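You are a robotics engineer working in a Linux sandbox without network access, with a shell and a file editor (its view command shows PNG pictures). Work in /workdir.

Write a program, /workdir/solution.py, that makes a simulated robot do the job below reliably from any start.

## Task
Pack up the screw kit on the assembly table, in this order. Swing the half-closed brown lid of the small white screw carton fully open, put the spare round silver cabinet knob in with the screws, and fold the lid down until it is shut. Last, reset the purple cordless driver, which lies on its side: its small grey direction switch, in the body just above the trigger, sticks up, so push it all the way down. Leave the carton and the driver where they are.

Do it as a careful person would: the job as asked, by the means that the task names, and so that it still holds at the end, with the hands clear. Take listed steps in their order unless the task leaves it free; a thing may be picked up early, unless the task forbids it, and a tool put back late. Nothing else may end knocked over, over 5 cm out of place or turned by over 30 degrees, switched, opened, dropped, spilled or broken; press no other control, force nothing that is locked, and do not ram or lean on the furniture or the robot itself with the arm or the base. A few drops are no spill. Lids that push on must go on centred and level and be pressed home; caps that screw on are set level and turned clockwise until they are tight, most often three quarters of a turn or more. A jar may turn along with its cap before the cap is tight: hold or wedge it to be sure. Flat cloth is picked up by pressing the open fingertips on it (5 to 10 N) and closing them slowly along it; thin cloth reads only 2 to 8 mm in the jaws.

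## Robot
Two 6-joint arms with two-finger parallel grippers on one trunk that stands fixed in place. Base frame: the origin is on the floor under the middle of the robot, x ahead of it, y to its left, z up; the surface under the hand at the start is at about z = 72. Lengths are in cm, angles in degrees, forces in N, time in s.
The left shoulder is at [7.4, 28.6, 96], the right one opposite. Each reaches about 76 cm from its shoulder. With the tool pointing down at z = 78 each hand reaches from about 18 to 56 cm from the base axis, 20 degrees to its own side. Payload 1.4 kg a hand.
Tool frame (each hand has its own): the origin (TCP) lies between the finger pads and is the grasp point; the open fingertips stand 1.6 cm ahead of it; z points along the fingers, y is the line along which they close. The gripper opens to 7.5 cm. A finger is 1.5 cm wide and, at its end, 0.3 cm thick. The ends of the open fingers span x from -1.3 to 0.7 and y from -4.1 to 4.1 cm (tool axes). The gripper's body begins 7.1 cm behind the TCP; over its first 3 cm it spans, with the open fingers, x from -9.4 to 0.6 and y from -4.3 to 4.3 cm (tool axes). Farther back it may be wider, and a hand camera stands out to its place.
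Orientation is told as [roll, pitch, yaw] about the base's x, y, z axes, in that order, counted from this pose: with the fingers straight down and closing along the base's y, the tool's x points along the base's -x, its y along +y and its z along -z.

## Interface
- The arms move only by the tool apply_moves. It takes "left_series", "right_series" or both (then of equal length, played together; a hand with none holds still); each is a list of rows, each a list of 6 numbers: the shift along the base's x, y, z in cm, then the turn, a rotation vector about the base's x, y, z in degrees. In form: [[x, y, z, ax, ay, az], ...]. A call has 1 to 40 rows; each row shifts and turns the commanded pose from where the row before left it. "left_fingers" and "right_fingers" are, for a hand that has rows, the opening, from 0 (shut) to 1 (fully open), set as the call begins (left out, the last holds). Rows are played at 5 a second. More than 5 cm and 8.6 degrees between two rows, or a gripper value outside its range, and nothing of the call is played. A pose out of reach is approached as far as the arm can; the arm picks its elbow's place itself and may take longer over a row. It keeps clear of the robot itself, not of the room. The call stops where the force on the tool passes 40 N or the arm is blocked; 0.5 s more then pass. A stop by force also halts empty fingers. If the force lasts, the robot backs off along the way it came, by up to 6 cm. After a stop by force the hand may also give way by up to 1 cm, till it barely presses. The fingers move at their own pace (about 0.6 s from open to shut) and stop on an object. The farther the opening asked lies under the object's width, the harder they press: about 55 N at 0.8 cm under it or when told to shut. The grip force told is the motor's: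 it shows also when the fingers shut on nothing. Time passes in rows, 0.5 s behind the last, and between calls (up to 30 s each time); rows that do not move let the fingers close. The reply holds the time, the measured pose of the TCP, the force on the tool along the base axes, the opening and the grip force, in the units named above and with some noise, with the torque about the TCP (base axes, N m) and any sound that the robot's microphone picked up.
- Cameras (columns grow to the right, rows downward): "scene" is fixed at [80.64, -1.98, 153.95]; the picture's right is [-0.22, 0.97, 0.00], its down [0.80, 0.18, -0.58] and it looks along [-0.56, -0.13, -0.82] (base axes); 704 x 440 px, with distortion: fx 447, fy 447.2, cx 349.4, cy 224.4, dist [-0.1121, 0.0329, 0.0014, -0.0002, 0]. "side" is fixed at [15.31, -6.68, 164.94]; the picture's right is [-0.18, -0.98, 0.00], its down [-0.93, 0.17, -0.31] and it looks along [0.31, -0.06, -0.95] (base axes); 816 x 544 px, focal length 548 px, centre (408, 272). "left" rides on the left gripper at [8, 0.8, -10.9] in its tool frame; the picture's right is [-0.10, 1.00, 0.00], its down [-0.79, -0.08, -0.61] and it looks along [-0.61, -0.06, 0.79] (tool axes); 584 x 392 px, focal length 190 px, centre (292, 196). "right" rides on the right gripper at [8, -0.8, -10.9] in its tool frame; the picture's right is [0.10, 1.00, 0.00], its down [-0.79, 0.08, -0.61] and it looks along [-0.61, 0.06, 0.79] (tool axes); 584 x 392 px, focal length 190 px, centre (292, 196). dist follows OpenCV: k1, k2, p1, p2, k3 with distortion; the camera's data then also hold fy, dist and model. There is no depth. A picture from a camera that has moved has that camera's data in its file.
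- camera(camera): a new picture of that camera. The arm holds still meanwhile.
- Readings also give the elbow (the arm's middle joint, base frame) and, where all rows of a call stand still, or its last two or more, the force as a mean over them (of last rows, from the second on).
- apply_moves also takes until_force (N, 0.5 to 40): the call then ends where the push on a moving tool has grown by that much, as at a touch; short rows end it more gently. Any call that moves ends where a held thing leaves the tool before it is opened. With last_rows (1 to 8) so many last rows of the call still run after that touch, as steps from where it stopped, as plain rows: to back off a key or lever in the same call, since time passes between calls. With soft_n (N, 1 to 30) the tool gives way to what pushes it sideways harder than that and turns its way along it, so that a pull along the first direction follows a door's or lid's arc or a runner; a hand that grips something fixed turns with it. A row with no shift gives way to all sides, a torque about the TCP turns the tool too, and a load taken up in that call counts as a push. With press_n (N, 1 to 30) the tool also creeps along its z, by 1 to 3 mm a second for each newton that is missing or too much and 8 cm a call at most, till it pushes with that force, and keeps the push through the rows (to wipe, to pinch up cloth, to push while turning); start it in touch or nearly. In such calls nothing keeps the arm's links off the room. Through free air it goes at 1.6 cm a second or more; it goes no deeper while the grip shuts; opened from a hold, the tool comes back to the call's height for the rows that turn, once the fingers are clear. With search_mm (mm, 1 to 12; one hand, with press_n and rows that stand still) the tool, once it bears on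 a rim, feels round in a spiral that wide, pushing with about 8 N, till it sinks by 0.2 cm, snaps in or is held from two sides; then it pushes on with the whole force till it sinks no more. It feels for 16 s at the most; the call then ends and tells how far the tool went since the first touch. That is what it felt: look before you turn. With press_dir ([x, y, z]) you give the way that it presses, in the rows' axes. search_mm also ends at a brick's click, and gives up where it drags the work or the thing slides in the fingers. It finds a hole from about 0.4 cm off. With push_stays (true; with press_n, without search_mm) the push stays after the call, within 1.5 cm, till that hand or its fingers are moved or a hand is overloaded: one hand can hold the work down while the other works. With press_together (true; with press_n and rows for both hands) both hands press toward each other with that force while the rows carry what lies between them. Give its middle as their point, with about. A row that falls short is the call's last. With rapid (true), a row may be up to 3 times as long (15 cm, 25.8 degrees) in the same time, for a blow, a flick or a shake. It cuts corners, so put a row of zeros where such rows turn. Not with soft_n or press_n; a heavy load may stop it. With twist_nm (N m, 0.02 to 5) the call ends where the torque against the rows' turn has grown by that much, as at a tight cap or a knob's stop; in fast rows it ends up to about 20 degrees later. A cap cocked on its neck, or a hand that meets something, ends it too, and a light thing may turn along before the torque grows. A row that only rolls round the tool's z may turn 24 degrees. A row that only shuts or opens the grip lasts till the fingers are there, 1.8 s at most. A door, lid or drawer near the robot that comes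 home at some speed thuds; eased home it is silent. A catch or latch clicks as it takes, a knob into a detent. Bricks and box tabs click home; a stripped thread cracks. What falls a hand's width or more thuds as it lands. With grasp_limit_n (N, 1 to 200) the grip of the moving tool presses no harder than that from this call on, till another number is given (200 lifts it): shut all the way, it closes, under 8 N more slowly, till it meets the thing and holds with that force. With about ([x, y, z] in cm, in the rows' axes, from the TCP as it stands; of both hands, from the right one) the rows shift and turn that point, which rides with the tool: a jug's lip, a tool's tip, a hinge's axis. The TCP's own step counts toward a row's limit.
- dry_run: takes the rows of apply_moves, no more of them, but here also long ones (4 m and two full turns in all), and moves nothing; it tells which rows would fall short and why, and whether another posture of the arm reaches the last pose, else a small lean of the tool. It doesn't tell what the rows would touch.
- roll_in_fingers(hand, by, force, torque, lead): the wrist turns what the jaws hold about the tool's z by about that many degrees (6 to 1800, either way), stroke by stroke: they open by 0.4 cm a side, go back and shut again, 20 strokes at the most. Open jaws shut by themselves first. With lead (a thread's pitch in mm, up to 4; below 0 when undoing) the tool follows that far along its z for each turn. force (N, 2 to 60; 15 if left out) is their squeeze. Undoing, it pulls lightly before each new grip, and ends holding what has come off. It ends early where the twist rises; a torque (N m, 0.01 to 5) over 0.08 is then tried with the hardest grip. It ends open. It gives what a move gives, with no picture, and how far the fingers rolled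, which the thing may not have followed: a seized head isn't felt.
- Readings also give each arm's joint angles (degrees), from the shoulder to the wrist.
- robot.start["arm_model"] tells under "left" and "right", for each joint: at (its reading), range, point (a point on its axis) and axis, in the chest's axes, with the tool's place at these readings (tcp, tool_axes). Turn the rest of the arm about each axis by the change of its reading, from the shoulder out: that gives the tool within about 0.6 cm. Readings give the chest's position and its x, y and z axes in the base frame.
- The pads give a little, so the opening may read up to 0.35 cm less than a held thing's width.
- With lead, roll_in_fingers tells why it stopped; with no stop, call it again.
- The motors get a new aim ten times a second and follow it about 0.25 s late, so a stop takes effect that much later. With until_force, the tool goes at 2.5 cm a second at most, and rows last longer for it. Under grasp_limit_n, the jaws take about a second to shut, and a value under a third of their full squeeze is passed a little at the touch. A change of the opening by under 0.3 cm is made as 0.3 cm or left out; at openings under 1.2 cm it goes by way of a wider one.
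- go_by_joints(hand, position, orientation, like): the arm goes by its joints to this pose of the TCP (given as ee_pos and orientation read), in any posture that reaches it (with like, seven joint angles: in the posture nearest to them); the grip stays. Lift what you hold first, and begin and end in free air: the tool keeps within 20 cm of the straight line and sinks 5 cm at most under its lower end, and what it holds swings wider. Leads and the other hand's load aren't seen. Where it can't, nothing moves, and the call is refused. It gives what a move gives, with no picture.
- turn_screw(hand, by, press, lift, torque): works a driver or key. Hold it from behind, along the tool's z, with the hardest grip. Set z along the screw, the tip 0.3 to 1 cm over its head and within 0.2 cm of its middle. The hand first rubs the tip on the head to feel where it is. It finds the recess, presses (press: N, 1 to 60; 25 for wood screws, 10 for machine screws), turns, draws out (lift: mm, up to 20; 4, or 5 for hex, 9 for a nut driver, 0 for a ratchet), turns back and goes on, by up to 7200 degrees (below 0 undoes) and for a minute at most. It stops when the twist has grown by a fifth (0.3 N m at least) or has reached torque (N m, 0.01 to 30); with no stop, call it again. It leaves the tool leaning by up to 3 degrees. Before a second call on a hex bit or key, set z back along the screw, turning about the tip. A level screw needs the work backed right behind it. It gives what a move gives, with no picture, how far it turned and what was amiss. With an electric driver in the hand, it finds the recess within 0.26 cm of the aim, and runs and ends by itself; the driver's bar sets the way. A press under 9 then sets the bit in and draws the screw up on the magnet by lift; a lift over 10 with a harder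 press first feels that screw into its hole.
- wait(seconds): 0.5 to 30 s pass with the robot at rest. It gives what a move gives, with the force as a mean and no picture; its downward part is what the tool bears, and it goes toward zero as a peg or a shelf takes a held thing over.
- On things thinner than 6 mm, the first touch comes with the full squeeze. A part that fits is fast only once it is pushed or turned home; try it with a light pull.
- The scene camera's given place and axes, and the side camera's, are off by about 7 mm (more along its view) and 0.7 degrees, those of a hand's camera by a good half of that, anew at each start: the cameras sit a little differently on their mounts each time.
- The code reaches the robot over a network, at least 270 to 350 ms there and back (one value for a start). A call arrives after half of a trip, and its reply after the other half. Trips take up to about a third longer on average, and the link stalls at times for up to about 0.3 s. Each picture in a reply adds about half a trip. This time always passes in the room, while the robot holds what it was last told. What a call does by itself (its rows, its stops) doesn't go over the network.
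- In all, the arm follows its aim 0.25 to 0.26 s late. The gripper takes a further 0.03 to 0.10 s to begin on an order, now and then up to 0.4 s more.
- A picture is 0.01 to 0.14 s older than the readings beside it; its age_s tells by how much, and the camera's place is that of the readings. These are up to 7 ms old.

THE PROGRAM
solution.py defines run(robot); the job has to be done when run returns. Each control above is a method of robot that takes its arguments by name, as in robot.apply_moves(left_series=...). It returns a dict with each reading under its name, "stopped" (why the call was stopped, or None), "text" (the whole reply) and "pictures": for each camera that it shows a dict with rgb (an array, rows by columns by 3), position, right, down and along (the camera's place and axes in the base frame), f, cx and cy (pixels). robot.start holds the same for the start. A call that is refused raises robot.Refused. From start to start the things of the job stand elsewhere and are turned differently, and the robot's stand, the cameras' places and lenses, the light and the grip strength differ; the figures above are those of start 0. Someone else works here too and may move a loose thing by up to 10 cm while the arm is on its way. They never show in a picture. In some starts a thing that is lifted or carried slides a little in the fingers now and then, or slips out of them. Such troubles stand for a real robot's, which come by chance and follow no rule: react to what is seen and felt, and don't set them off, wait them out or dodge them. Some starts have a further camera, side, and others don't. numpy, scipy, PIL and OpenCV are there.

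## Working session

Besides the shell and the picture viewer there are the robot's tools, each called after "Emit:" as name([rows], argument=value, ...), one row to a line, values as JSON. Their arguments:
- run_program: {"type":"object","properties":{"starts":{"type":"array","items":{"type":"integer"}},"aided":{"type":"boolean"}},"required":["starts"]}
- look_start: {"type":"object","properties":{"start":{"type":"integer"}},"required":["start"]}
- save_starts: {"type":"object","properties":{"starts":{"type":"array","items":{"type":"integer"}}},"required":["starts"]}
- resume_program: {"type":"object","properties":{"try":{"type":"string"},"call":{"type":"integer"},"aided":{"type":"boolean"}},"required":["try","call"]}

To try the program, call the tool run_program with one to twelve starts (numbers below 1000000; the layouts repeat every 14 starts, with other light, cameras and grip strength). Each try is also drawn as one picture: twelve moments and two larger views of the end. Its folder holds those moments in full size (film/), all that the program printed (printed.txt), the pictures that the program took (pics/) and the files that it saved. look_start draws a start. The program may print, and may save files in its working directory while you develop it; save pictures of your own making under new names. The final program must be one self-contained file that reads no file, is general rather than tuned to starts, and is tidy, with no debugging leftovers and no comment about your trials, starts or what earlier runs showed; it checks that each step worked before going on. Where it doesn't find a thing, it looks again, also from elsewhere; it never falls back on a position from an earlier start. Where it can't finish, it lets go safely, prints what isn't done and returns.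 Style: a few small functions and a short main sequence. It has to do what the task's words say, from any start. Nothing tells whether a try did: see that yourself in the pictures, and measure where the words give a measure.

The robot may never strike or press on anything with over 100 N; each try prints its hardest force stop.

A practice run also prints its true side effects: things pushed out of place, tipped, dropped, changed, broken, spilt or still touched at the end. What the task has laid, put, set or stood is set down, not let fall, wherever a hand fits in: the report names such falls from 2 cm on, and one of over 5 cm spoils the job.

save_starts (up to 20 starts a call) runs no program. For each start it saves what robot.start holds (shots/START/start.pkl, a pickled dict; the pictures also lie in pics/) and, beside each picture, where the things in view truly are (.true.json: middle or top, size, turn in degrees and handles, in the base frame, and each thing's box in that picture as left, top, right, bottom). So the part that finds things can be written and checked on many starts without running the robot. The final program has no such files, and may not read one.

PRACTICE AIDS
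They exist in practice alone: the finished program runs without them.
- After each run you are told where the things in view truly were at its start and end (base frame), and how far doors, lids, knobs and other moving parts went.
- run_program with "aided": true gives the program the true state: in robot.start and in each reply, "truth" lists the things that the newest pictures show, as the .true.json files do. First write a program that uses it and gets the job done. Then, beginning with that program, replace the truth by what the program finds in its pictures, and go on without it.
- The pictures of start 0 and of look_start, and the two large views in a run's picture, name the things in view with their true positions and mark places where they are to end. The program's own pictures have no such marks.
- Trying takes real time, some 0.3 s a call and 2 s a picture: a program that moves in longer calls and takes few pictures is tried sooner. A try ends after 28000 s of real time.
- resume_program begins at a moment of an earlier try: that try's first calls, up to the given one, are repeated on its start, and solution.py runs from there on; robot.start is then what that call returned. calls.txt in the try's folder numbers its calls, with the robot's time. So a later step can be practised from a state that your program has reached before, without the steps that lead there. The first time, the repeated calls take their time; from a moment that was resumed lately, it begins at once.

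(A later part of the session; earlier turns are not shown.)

Emit:
run_program(starts=[295,296,297,298,299,412,413])

```text
start 295: the program ran to its end; ended at 240 s after 83 calls; force stops 0; side effects: none; picture: runs/089_start295/film.png
truly, at the start (base frame, cm): carton lid middle [51.9, 4.5, 83.1], turned to 39.8 degrees (shut 0.0, open 170.0); cabinet knob middle [69.2, -0.9, 73.3], turned -121.0 degrees; open screw carton middle [51.8, 3.7, 75.7], turned 80.0 degrees; cordless driver direction switch middle [67.2, -16.0, 75.5], slid to 0.8 (shut 0.0, open 0.8); carcass screw middle [47.4, 3.1, 72.8], turned 87.0 degrees; carcass screw middle [49.6, 3.2, 72.8], turned 82.0 degrees; carcass screw middle [51.8, 5.0, 72.8], turned 78.0 degrees; carcass screw middle [53.7, 2.4, 72.8], turned 86.0 degrees; carcass screw middle [56.3, 3.8, 72.8], turned 87.0 degrees
truly, at the end (base frame, cm): carton lid middle [52.1, 3.4, 79.6], turned to -0.0 degrees (shut 0.0, open 170.0); cabinet knob middle [52.5, 1.3, 73.7], turned -53.0 degrees; open screw carton middle [52.2, 3.9, 75.7], turned 81.0 degrees; cordless driver direction switch middle [67.3, -16.0, 74.7], slid to -0.0 (shut 0.0, open 0.8)
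truly, parts that move: carton lid turns from 0 (shut) to 170 (open) degrees: 39.8 at the start, -0 to 170 on the way, -0 at the end; cordless driver direction switch slides from 0 (shut) to 8 (open) mm: 8 at the start, -0 to 8 on the way, -0 at the end; cordless driver trigger slides from 0 (shut) to 8 (open) mm: -0 at the start, -0 to -0 on the way, -0 at the end; cordless driver chuck turns from 0 (shut) to 360 (open) degrees: -0 at the start, -0 to -0 on the way, 0 at the end; battery release button turns from 0 (shut) to 10 (open) degrees: -0 at the start, -0 to -0 on the way, -0 at the end
All done.

start 296: the program ran to its end; ended at 226 s after 80 calls; force stops 0; side effects: none; picture: runs/089_start296/film.png
truly, at the start (base frame, cm): carton lid middle [39.0, 1.0, 83.1], turned to 39.8 degrees (shut 0.0, open 170.0); cabinet knob middle [60.0, 14.6, 73.3], turned 123.0 degrees; open screw carton middle [38.8, 1.8, 75.7], turned -76.0 degrees; cordless driver direction switch middle [62.2, -16.0, 75.5], slid to 0.8 (shut 0.0, open 0.8); carcass screw middle [36.5, 2.2, 72.8], turned -71.0 degrees; carcass screw middle [34.8, -0.1, 72.8], turned -69.0 degrees; carcass screw middle [40.6, 3.1, 72.8], turned -74.0 degrees; carcass screw middle [42.6, 4.1, 72.8], turned -70.0 degrees
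truly, at the end (base frame, cm): carton lid middle [38.8, 2.1, 79.6], turned to -0.0 degrees (shut 0.0, open 170.0); cabinet knob middle [38.2, 0.2, 74.6], turned 90.0 degrees; open screw carton middle [38.9, 1.6, 75.7], turned -78.0 degrees; cordless driver direction switch middle [62.2, -16.1, 74.7], slid to -0.0 (shut 0.0, open 0.8)
truly, parts that move: carton lid turns from 0 (shut) to 170 (open) degrees: 39.8 at the start, -0 to 170 on the way, -0 at the end; cordless driver direction switch slides from 0 (shut) to 8 (open) mm: 8 at the start, -0 to 8 on the way, -0 at the end; cordless driver trigger slides from 0 (shut) to 8 (open) mm: -0 at the start, -0 to -0 on the way, -0 at the end; battery release button turns from 0 (shut) to 10 (open) degrees: -0 at the start, -0 to -0 on the way, -0 at the end; cordless driver chuck turns from 0 (shut) to 360 (open) degrees: -0 at the start, -0 to -0 on the way, -0 at the end
All done.

start 297: the program ran to its end; ended at 268 s after 85 calls; force stops 0; side effects: none; picture: runs/089_start297/film.png
truly, at the start (base frame, cm): carton lid middle [43.0, -12.1, 83.1], turned to 39.8 degrees (shut 0.0, open 170.0); cabinet knob middle [60.2, 17.1, 73.3], turned -13.0 degrees; open screw carton middle [42.9, -12.9, 75.7], turned 83.0 degrees; cordless driver direction switch middle [62.2, -16.0, 75.5], slid to 0.8 (shut 0.0, open 0.8); carcass screw middle [38.5, -13.7, 72.8], turned 89.0 degrees; carcass screw middle [40.8, -13.5, 72.8], turned 85.0 degrees; carcass screw middle [42.9, -11.5, 72.8], turned 81.0 degrees; carcass screw middle [44.9, -14.1, 72.8], turned 88.0 degrees; carcass screw middle [47.4, -12.5, 72.8], turned 90.0 degrees; battery pack middle [59.0, -29.7, 75.7],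 turned -18.0 degrees; cordless driver middle [63.5, -19.2, 75.2], turned -18.0 degrees; cordless driver trigger middle [64.4, -18.3, 75.1], slid to -0.0 (shut 0.0, open 0.8)
truly, at the end (base frame, cm): carton lid middle [43.1, -12.9, 79.6], turned to -0.0 degrees (shut 0.0, open 170.0); cabinet knob middle [43.3, -15.0, 73.7], turned -135.0 degrees; open screw carton middle [43.1, -12.4, 75.7], turned 86.0 degrees
truly, parts that move: carton lid turns from 0 (shut) to 170 (open) degrees: 39.8 at the start, -0 to 170 on the way, -0 at the end; cordless driver direction switch slides from 0 (shut) to 8 (open) mm: 8 at the start, -0 to 8 on the way, -0 at the end; cordless driver trigger slides from 0 (shut) to 8 (open) mm: -0 at the start, -0 to -0 on the way, -0 at the end; battery release button turns from 0 (shut) to 10 (open) degrees: -0 at the start, -0 to -0 on the way, -0 at the end; cordless driver chuck turns from 0 (shut) to 360 (open) degrees: -0 at the start, -0 to -0 on the way, -0 at the end
All done.

start 298: the program ran to its end; ended at 269 s after 99 calls; force stops 0; side effects: none; picture: runs/089_start298/film.png
truly, at the start (base frame, cm): carton lid middle [40.6, 1.4, 83.1], turned to 39.8 degrees (shut 0.0, open 170.0); cabinet knob middle [48.4, 13.1, 73.3], turned -68.0 degrees; open screw carton middle [40.2, 0.7, 75.7], turned 61.0 degrees; cordless driver direction switch middle [62.2, -16.0, 75.5], slid to 0.8 (shut 0.0, open 0.8); carcass screw middle [35.8, 1.6, 72.8], turned 68.0 degrees; carcass screw middle [38.0, 1.0, 72.8], turned 63.0 degrees; carcass screw middle [40.7, 2.0, 72.8], turned 59.0 degrees; carcass screw middle [41.6, -1.1, 72.8], turned 67.0 degrees; carcass screw middle [44.5, -0.6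, 72.8], turned 68.0 degrees
truly, at the end (base frame, cm): carton lid middle [40.0, 0.0, 79.6], turned to -0.0 degrees (shut 0.0, open 170.0); cabinet knob middle [39.0, -1.7, 74.0], turned -45.0 degrees; open screw carton middle [40.2, 0.4, 75.7], turned 61.0 degrees; cordless driver direction switch middle [62.2, -16.0, 74.7], slid to -0.0 (shut 0.0, open 0.8)
truly, parts that move: carton lid turns from 0 (shut) to 170 (open) degrees: 39.8 at the start, -0 to 170 on the way, -0 at the end; cordless driver direction switch slides from 0 (shut) to 8 (open) mm: 8 at the start, -0 to 8 on the way, -0 at the end; cordless driver trigger slides from 0 (shut) to 8 (open) mm: -0 at the start, -0 to -0 on the way, -0 at the end; cordless driver chuck turns from 0 (shut) to 360 (open) degrees: -0 at the start, -0 to -0 on the way, -0 at the end; battery release button turns from 0 (shut) to 10 (open) degrees: -0 at the start, -0 to -0 on the way, -0 at the end
All done.

start 299: the program ran to its end; ended at 285 s after 86 calls; force stops 0; side effects: none; picture: runs/089_start299/film.png
truly, at the start (base frame, cm): carton lid middle [45.6, -9.6, 83.1], turned to 39.8 degrees (shut 0.0, open 170.0); cabinet knob middle [57.6, 3.2, 73.3], turned -168.0 degrees; open screw carton middle [45.5, -10.4, 75.7], turned 84.0 degrees; cordless driver direction switch middle [62.2, -16.0, 75.5], slid to 0.8 (shut 0.0, open 0.8); carcass screw middle [41.1, -11.3, 72.8], turned 90.0 degrees; carcass screw middle [43.4, -11.0, 72.8], turned 86.0 degrees; carcass screw middle [47.5, -11.6, 72.8], turned 90.0 degrees; carcass screw middle [45.5, -9.1, 72.8], turned 82.0 degrees; carcass screw middle [50.0, -10.0, 72.8], turned 91.0 degrees; battery pack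 middle [59.0, -29.8, 75.7], turned -18.0 degrees; cordless driver middle [63.4, -19.2, 75.2], turned -18.0 degrees; cordless driver trigger middle [64.4, -18.4, 75.1], slid to -0.0 (shut 0.0, open 0.8); battery release button middle [64.5, -31.8, 75.7], turned to -0.0 degrees (shut 0.0, open 10.0)
truly, at the end (base frame, cm): carton lid middle [45.7, -11.2, 79.6], turned to -0.0 degrees (shut 0.0, open 170.0); cabinet knob middle [48.9, -12.0, 73.6], turned -4.0 degrees; open screw carton middle [45.8, -10.8, 75.7], turned 83.0 degrees; cordless driver direction switch middle [62.2, -16.1, 74.7], slid to -0.0 (shut 0.0, open 0.8)
truly, parts that move: carton lid turns from 0 (shut) to 170 (open) degrees: 39.8 at the start, -0 to 170 on the way, -0 at the end; cordless driver direction switch slides from 0 (shut) to 8 (open) mm: 8 at the start, -0 to 8 on the way, -0 at the end; cordless driver trigger slides from 0 (shut) to 8 (open) mm: -0 at the start, -0 to -0 on the way, -0 at the end; battery release button turns from 0 (shut) to 10 (open) degrees: -0 at the start, -0 to -0 on the way, -0 at the end; cordless driver chuck turns from 0 (shut) to 360 (open) degrees: -0 at the start, -0 to -0 on the way, -0 at the end
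All done.

start 412: the program ran to its end; ended at 256 s after 85 calls; force stops 0; side effects: none; picture: runs/089_start412/film.png
truly, at the start (base frame, cm): carton lid middle [41.9, 11.8, 83.1], turned to 39.8 degrees (shut 0.0, open 170.0); cabinet knob middle [63.7, -2.5, 73.3], turned -17.0 degrees; open screw carton middle [41.6, 12.5, 75.7], turned -65.0 degrees; cordless driver direction switch middle [62.2, -16.0, 75.5], slid to 0.8 (shut 0.0, open 0.8); carcass screw middle [38.0, 9.8, 72.8], turned -57.0 degrees; carcass screw middle [39.3, 12.5, 72.8], turned -59.0 degrees; carcass screw middle [42.3, 11.4, 72.8], turned -67.0 degrees; carcass screw middle [43.1, 14.2, 72.8], turned -63.0 degrees; carcass screw middle [44.9, 15.6, 72.8], turned -58.0 degrees; battery pack middle [59.0, -29.7, 75.7], turned -18.0 degrees; cordless driver middle [63.5, -19.2, 75.2], turned -18.0 degrees; cordless driver trigger middle [64.4, -18.3, 75.1], slid to -0.0 (shut 0.0, open 0.8)
truly, at the end (base frame, cm): carton lid middle [41.5, 13.1, 79.6], turned to -0.0 degrees (shut 0.0, open 170.0); cabinet knob middle [42.8, 10.3, 74.6], turned 22.0 degrees; open screw carton middle [41.7, 12.6, 75.7], turned -67.0 degrees; cordless driver direction switch middle [62.2, -16.0, 74.7], slid to -0.0 (shut 0.0, open 0.8)
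truly, parts that move: carton lid turns from 0 (shut) to 170 (open) degrees: 39.8 at the start, -0 to 170 on the way, -0 at the end; cordless driver direction switch slides from 0 (shut) to 8 (open) mm: 8 at the start, -0 to 8 on the way, -0 at the end; cordless driver trigger slides from 0 (shut) to 8 (open) mm: -0 at the start, -0 to -0 on the way, -0 at the end; cordless driver chuck turns from 0 (shut) to 360 (open) degrees: -0 at the start, -0 to -0 on the way, -0 at the end; battery release button turns from 0 (shut) to 10 (open) degrees: -0 at the start, -0 to -0 on the way, -0 at the end
All done.

start 413: the program ran to its end; ended at 299 s after 94 calls; force stops 0; side effects: none; picture: runs/089_start413/film.png
truly, at the start (base frame, cm): carton lid middle [42.7, -10.4, 83.1], turned to 39.8 degrees (shut 0.0, open 170.0); cabinet knob middle [55.2, -8.5, 73.3], turned 69.0 degrees; open screw carton middle [43.1, -9.7, 75.7], turned -119.0 degrees; cordless driver direction switch middle [62.2, -21.0, 75.5], slid to 0.8 (shut 0.0, open 0.8); carcass screw middle [38.8, -8.4, 72.8], turned -112.0 degrees; carcass screw middle [42.6, -11.0, 72.8], turned -121.0 degrees; battery pack middle [59.0, -34.8, 75.7], turned -18.0 degrees; cordless driver middle [63.4, -24.2, 75.2], turned -18.0 degrees; cordless driver trigger middle [64.4, -23.4, 75.1], slid to -0.0 (shut 0.0, open 0.8); battery release button middle [64.5, -36.8, 75.7], turned to -0.0 degrees (shut 0.0, open 10.0)
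truly, at the end (base frame, cm): carton lid middle [43.7, -9.7, 79.6], turned to -0.0 degrees (shut 0.0, open 170.0); cabinet knob middle [42.7, -11.2, 74.5], turned 114.0 degrees; open screw carton middle [43.4, -10.1, 75.7], turned -124.0 degrees; cordless driver direction switch middle [62.2, -21.1, 74.7], slid to -0.0 (shut 0.0, open 0.8)
truly, parts that move: carton lid turns from 0 (shut) to 170 (open) degrees: 39.8 at the start, -0 to 170 on the way, -0 at the end; cordless driver direction switch slides from 0 (shut) to 8 (open) mm: 8 at the start, -0 to 8 on the way, -0 at the end; cordless driver trigger slides from 0 (shut) to 8 (open) mm: -0 at the start, -0 to -0 on the way, -0 at the end; battery release button turns from 0 (shut) to 10 (open) degrees: -0 at the start, -0 to -0 on the way, -0 at the end; cordless driver chuck turns from 0 (shut) to 360 (open) degrees: -0 at the start, -0 to -0 on the way, -0 at the end
All done.
```

View /workdir/runs/089_start297/film.png

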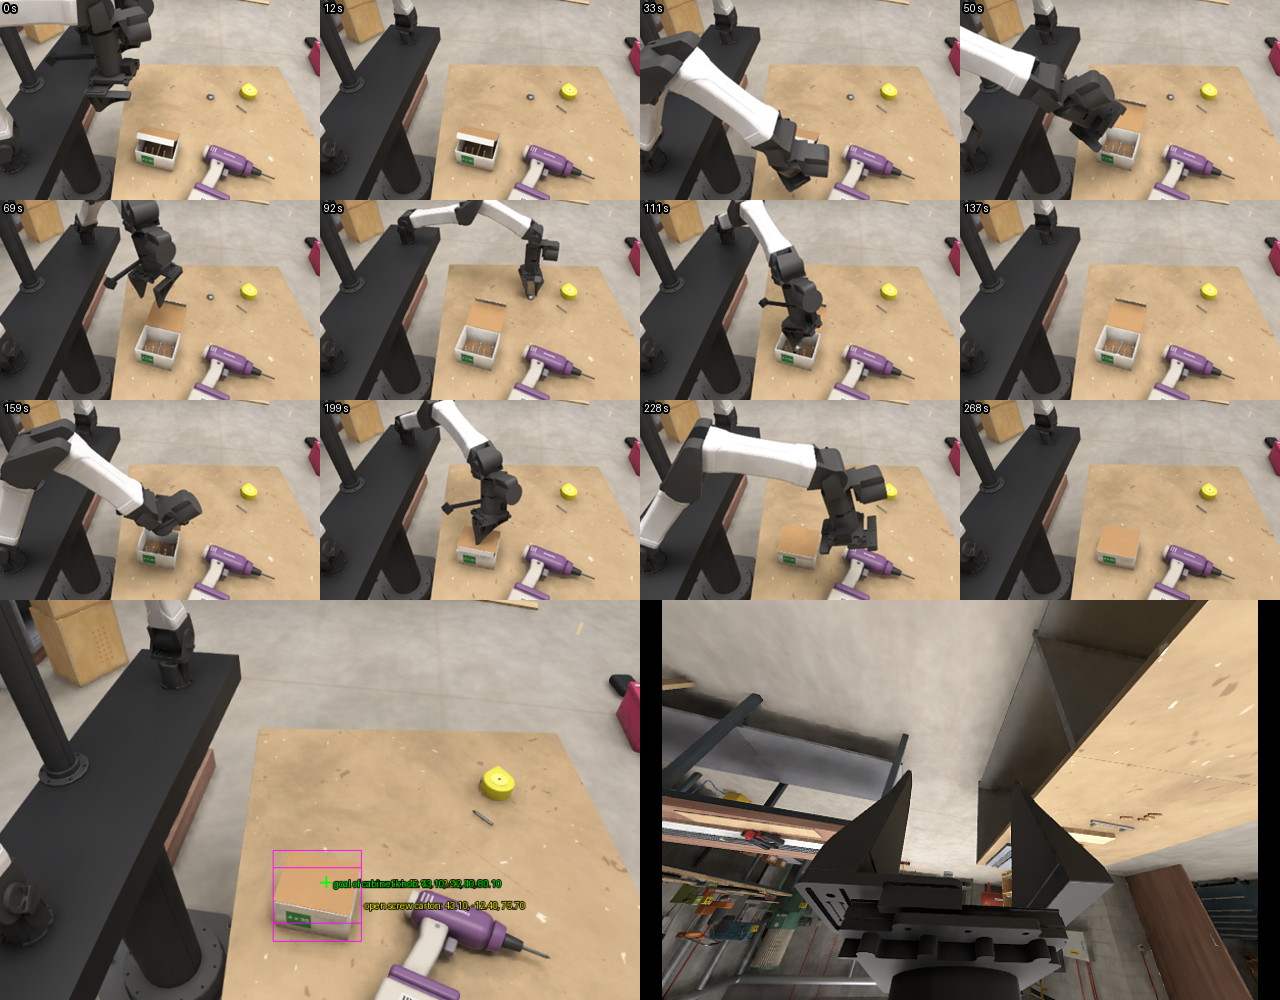

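```bash
cd /workdir && cmp solution.py final_v5.py && cmp solution.py runs/089_start413/solution.py && echo same && cat runs/08[89]_*/printed.txt | sort | uniq -c; grep -nE "pickle|open\(|truth|_FAULT|debug|start [0-9]" solution.py; grep -n "print(" solution.py; tail -16 solution.py
```

```text
same
     14 All done.
1534:            print(f"Trouble: {trouble}.")
1547:    print("Not done: " + ", ".join(to_do) + "." if to_do else "All done.")
            return True
        except Exception as trouble:  # Whatever goes wrong, the hands still have to let go and clear.
            print(f"Trouble: {trouble}.")
    return False


def run(robot):
    bench = Bench(robot)
    to_do = {"find the things": survey, "open the lid": open_lid,
             "put the knob in": pack_knob, "shut the lid": shut_lid, "reset the switch": reset_switch}
    for name, step in list(to_do.items()):
        if not attempt(bench, step):
            break
        del to_do[name]
    attempt(bench, let_go, 4)
    print("Not done: " + ", ".join(to_do) + "." if to_do else "All done.")
```

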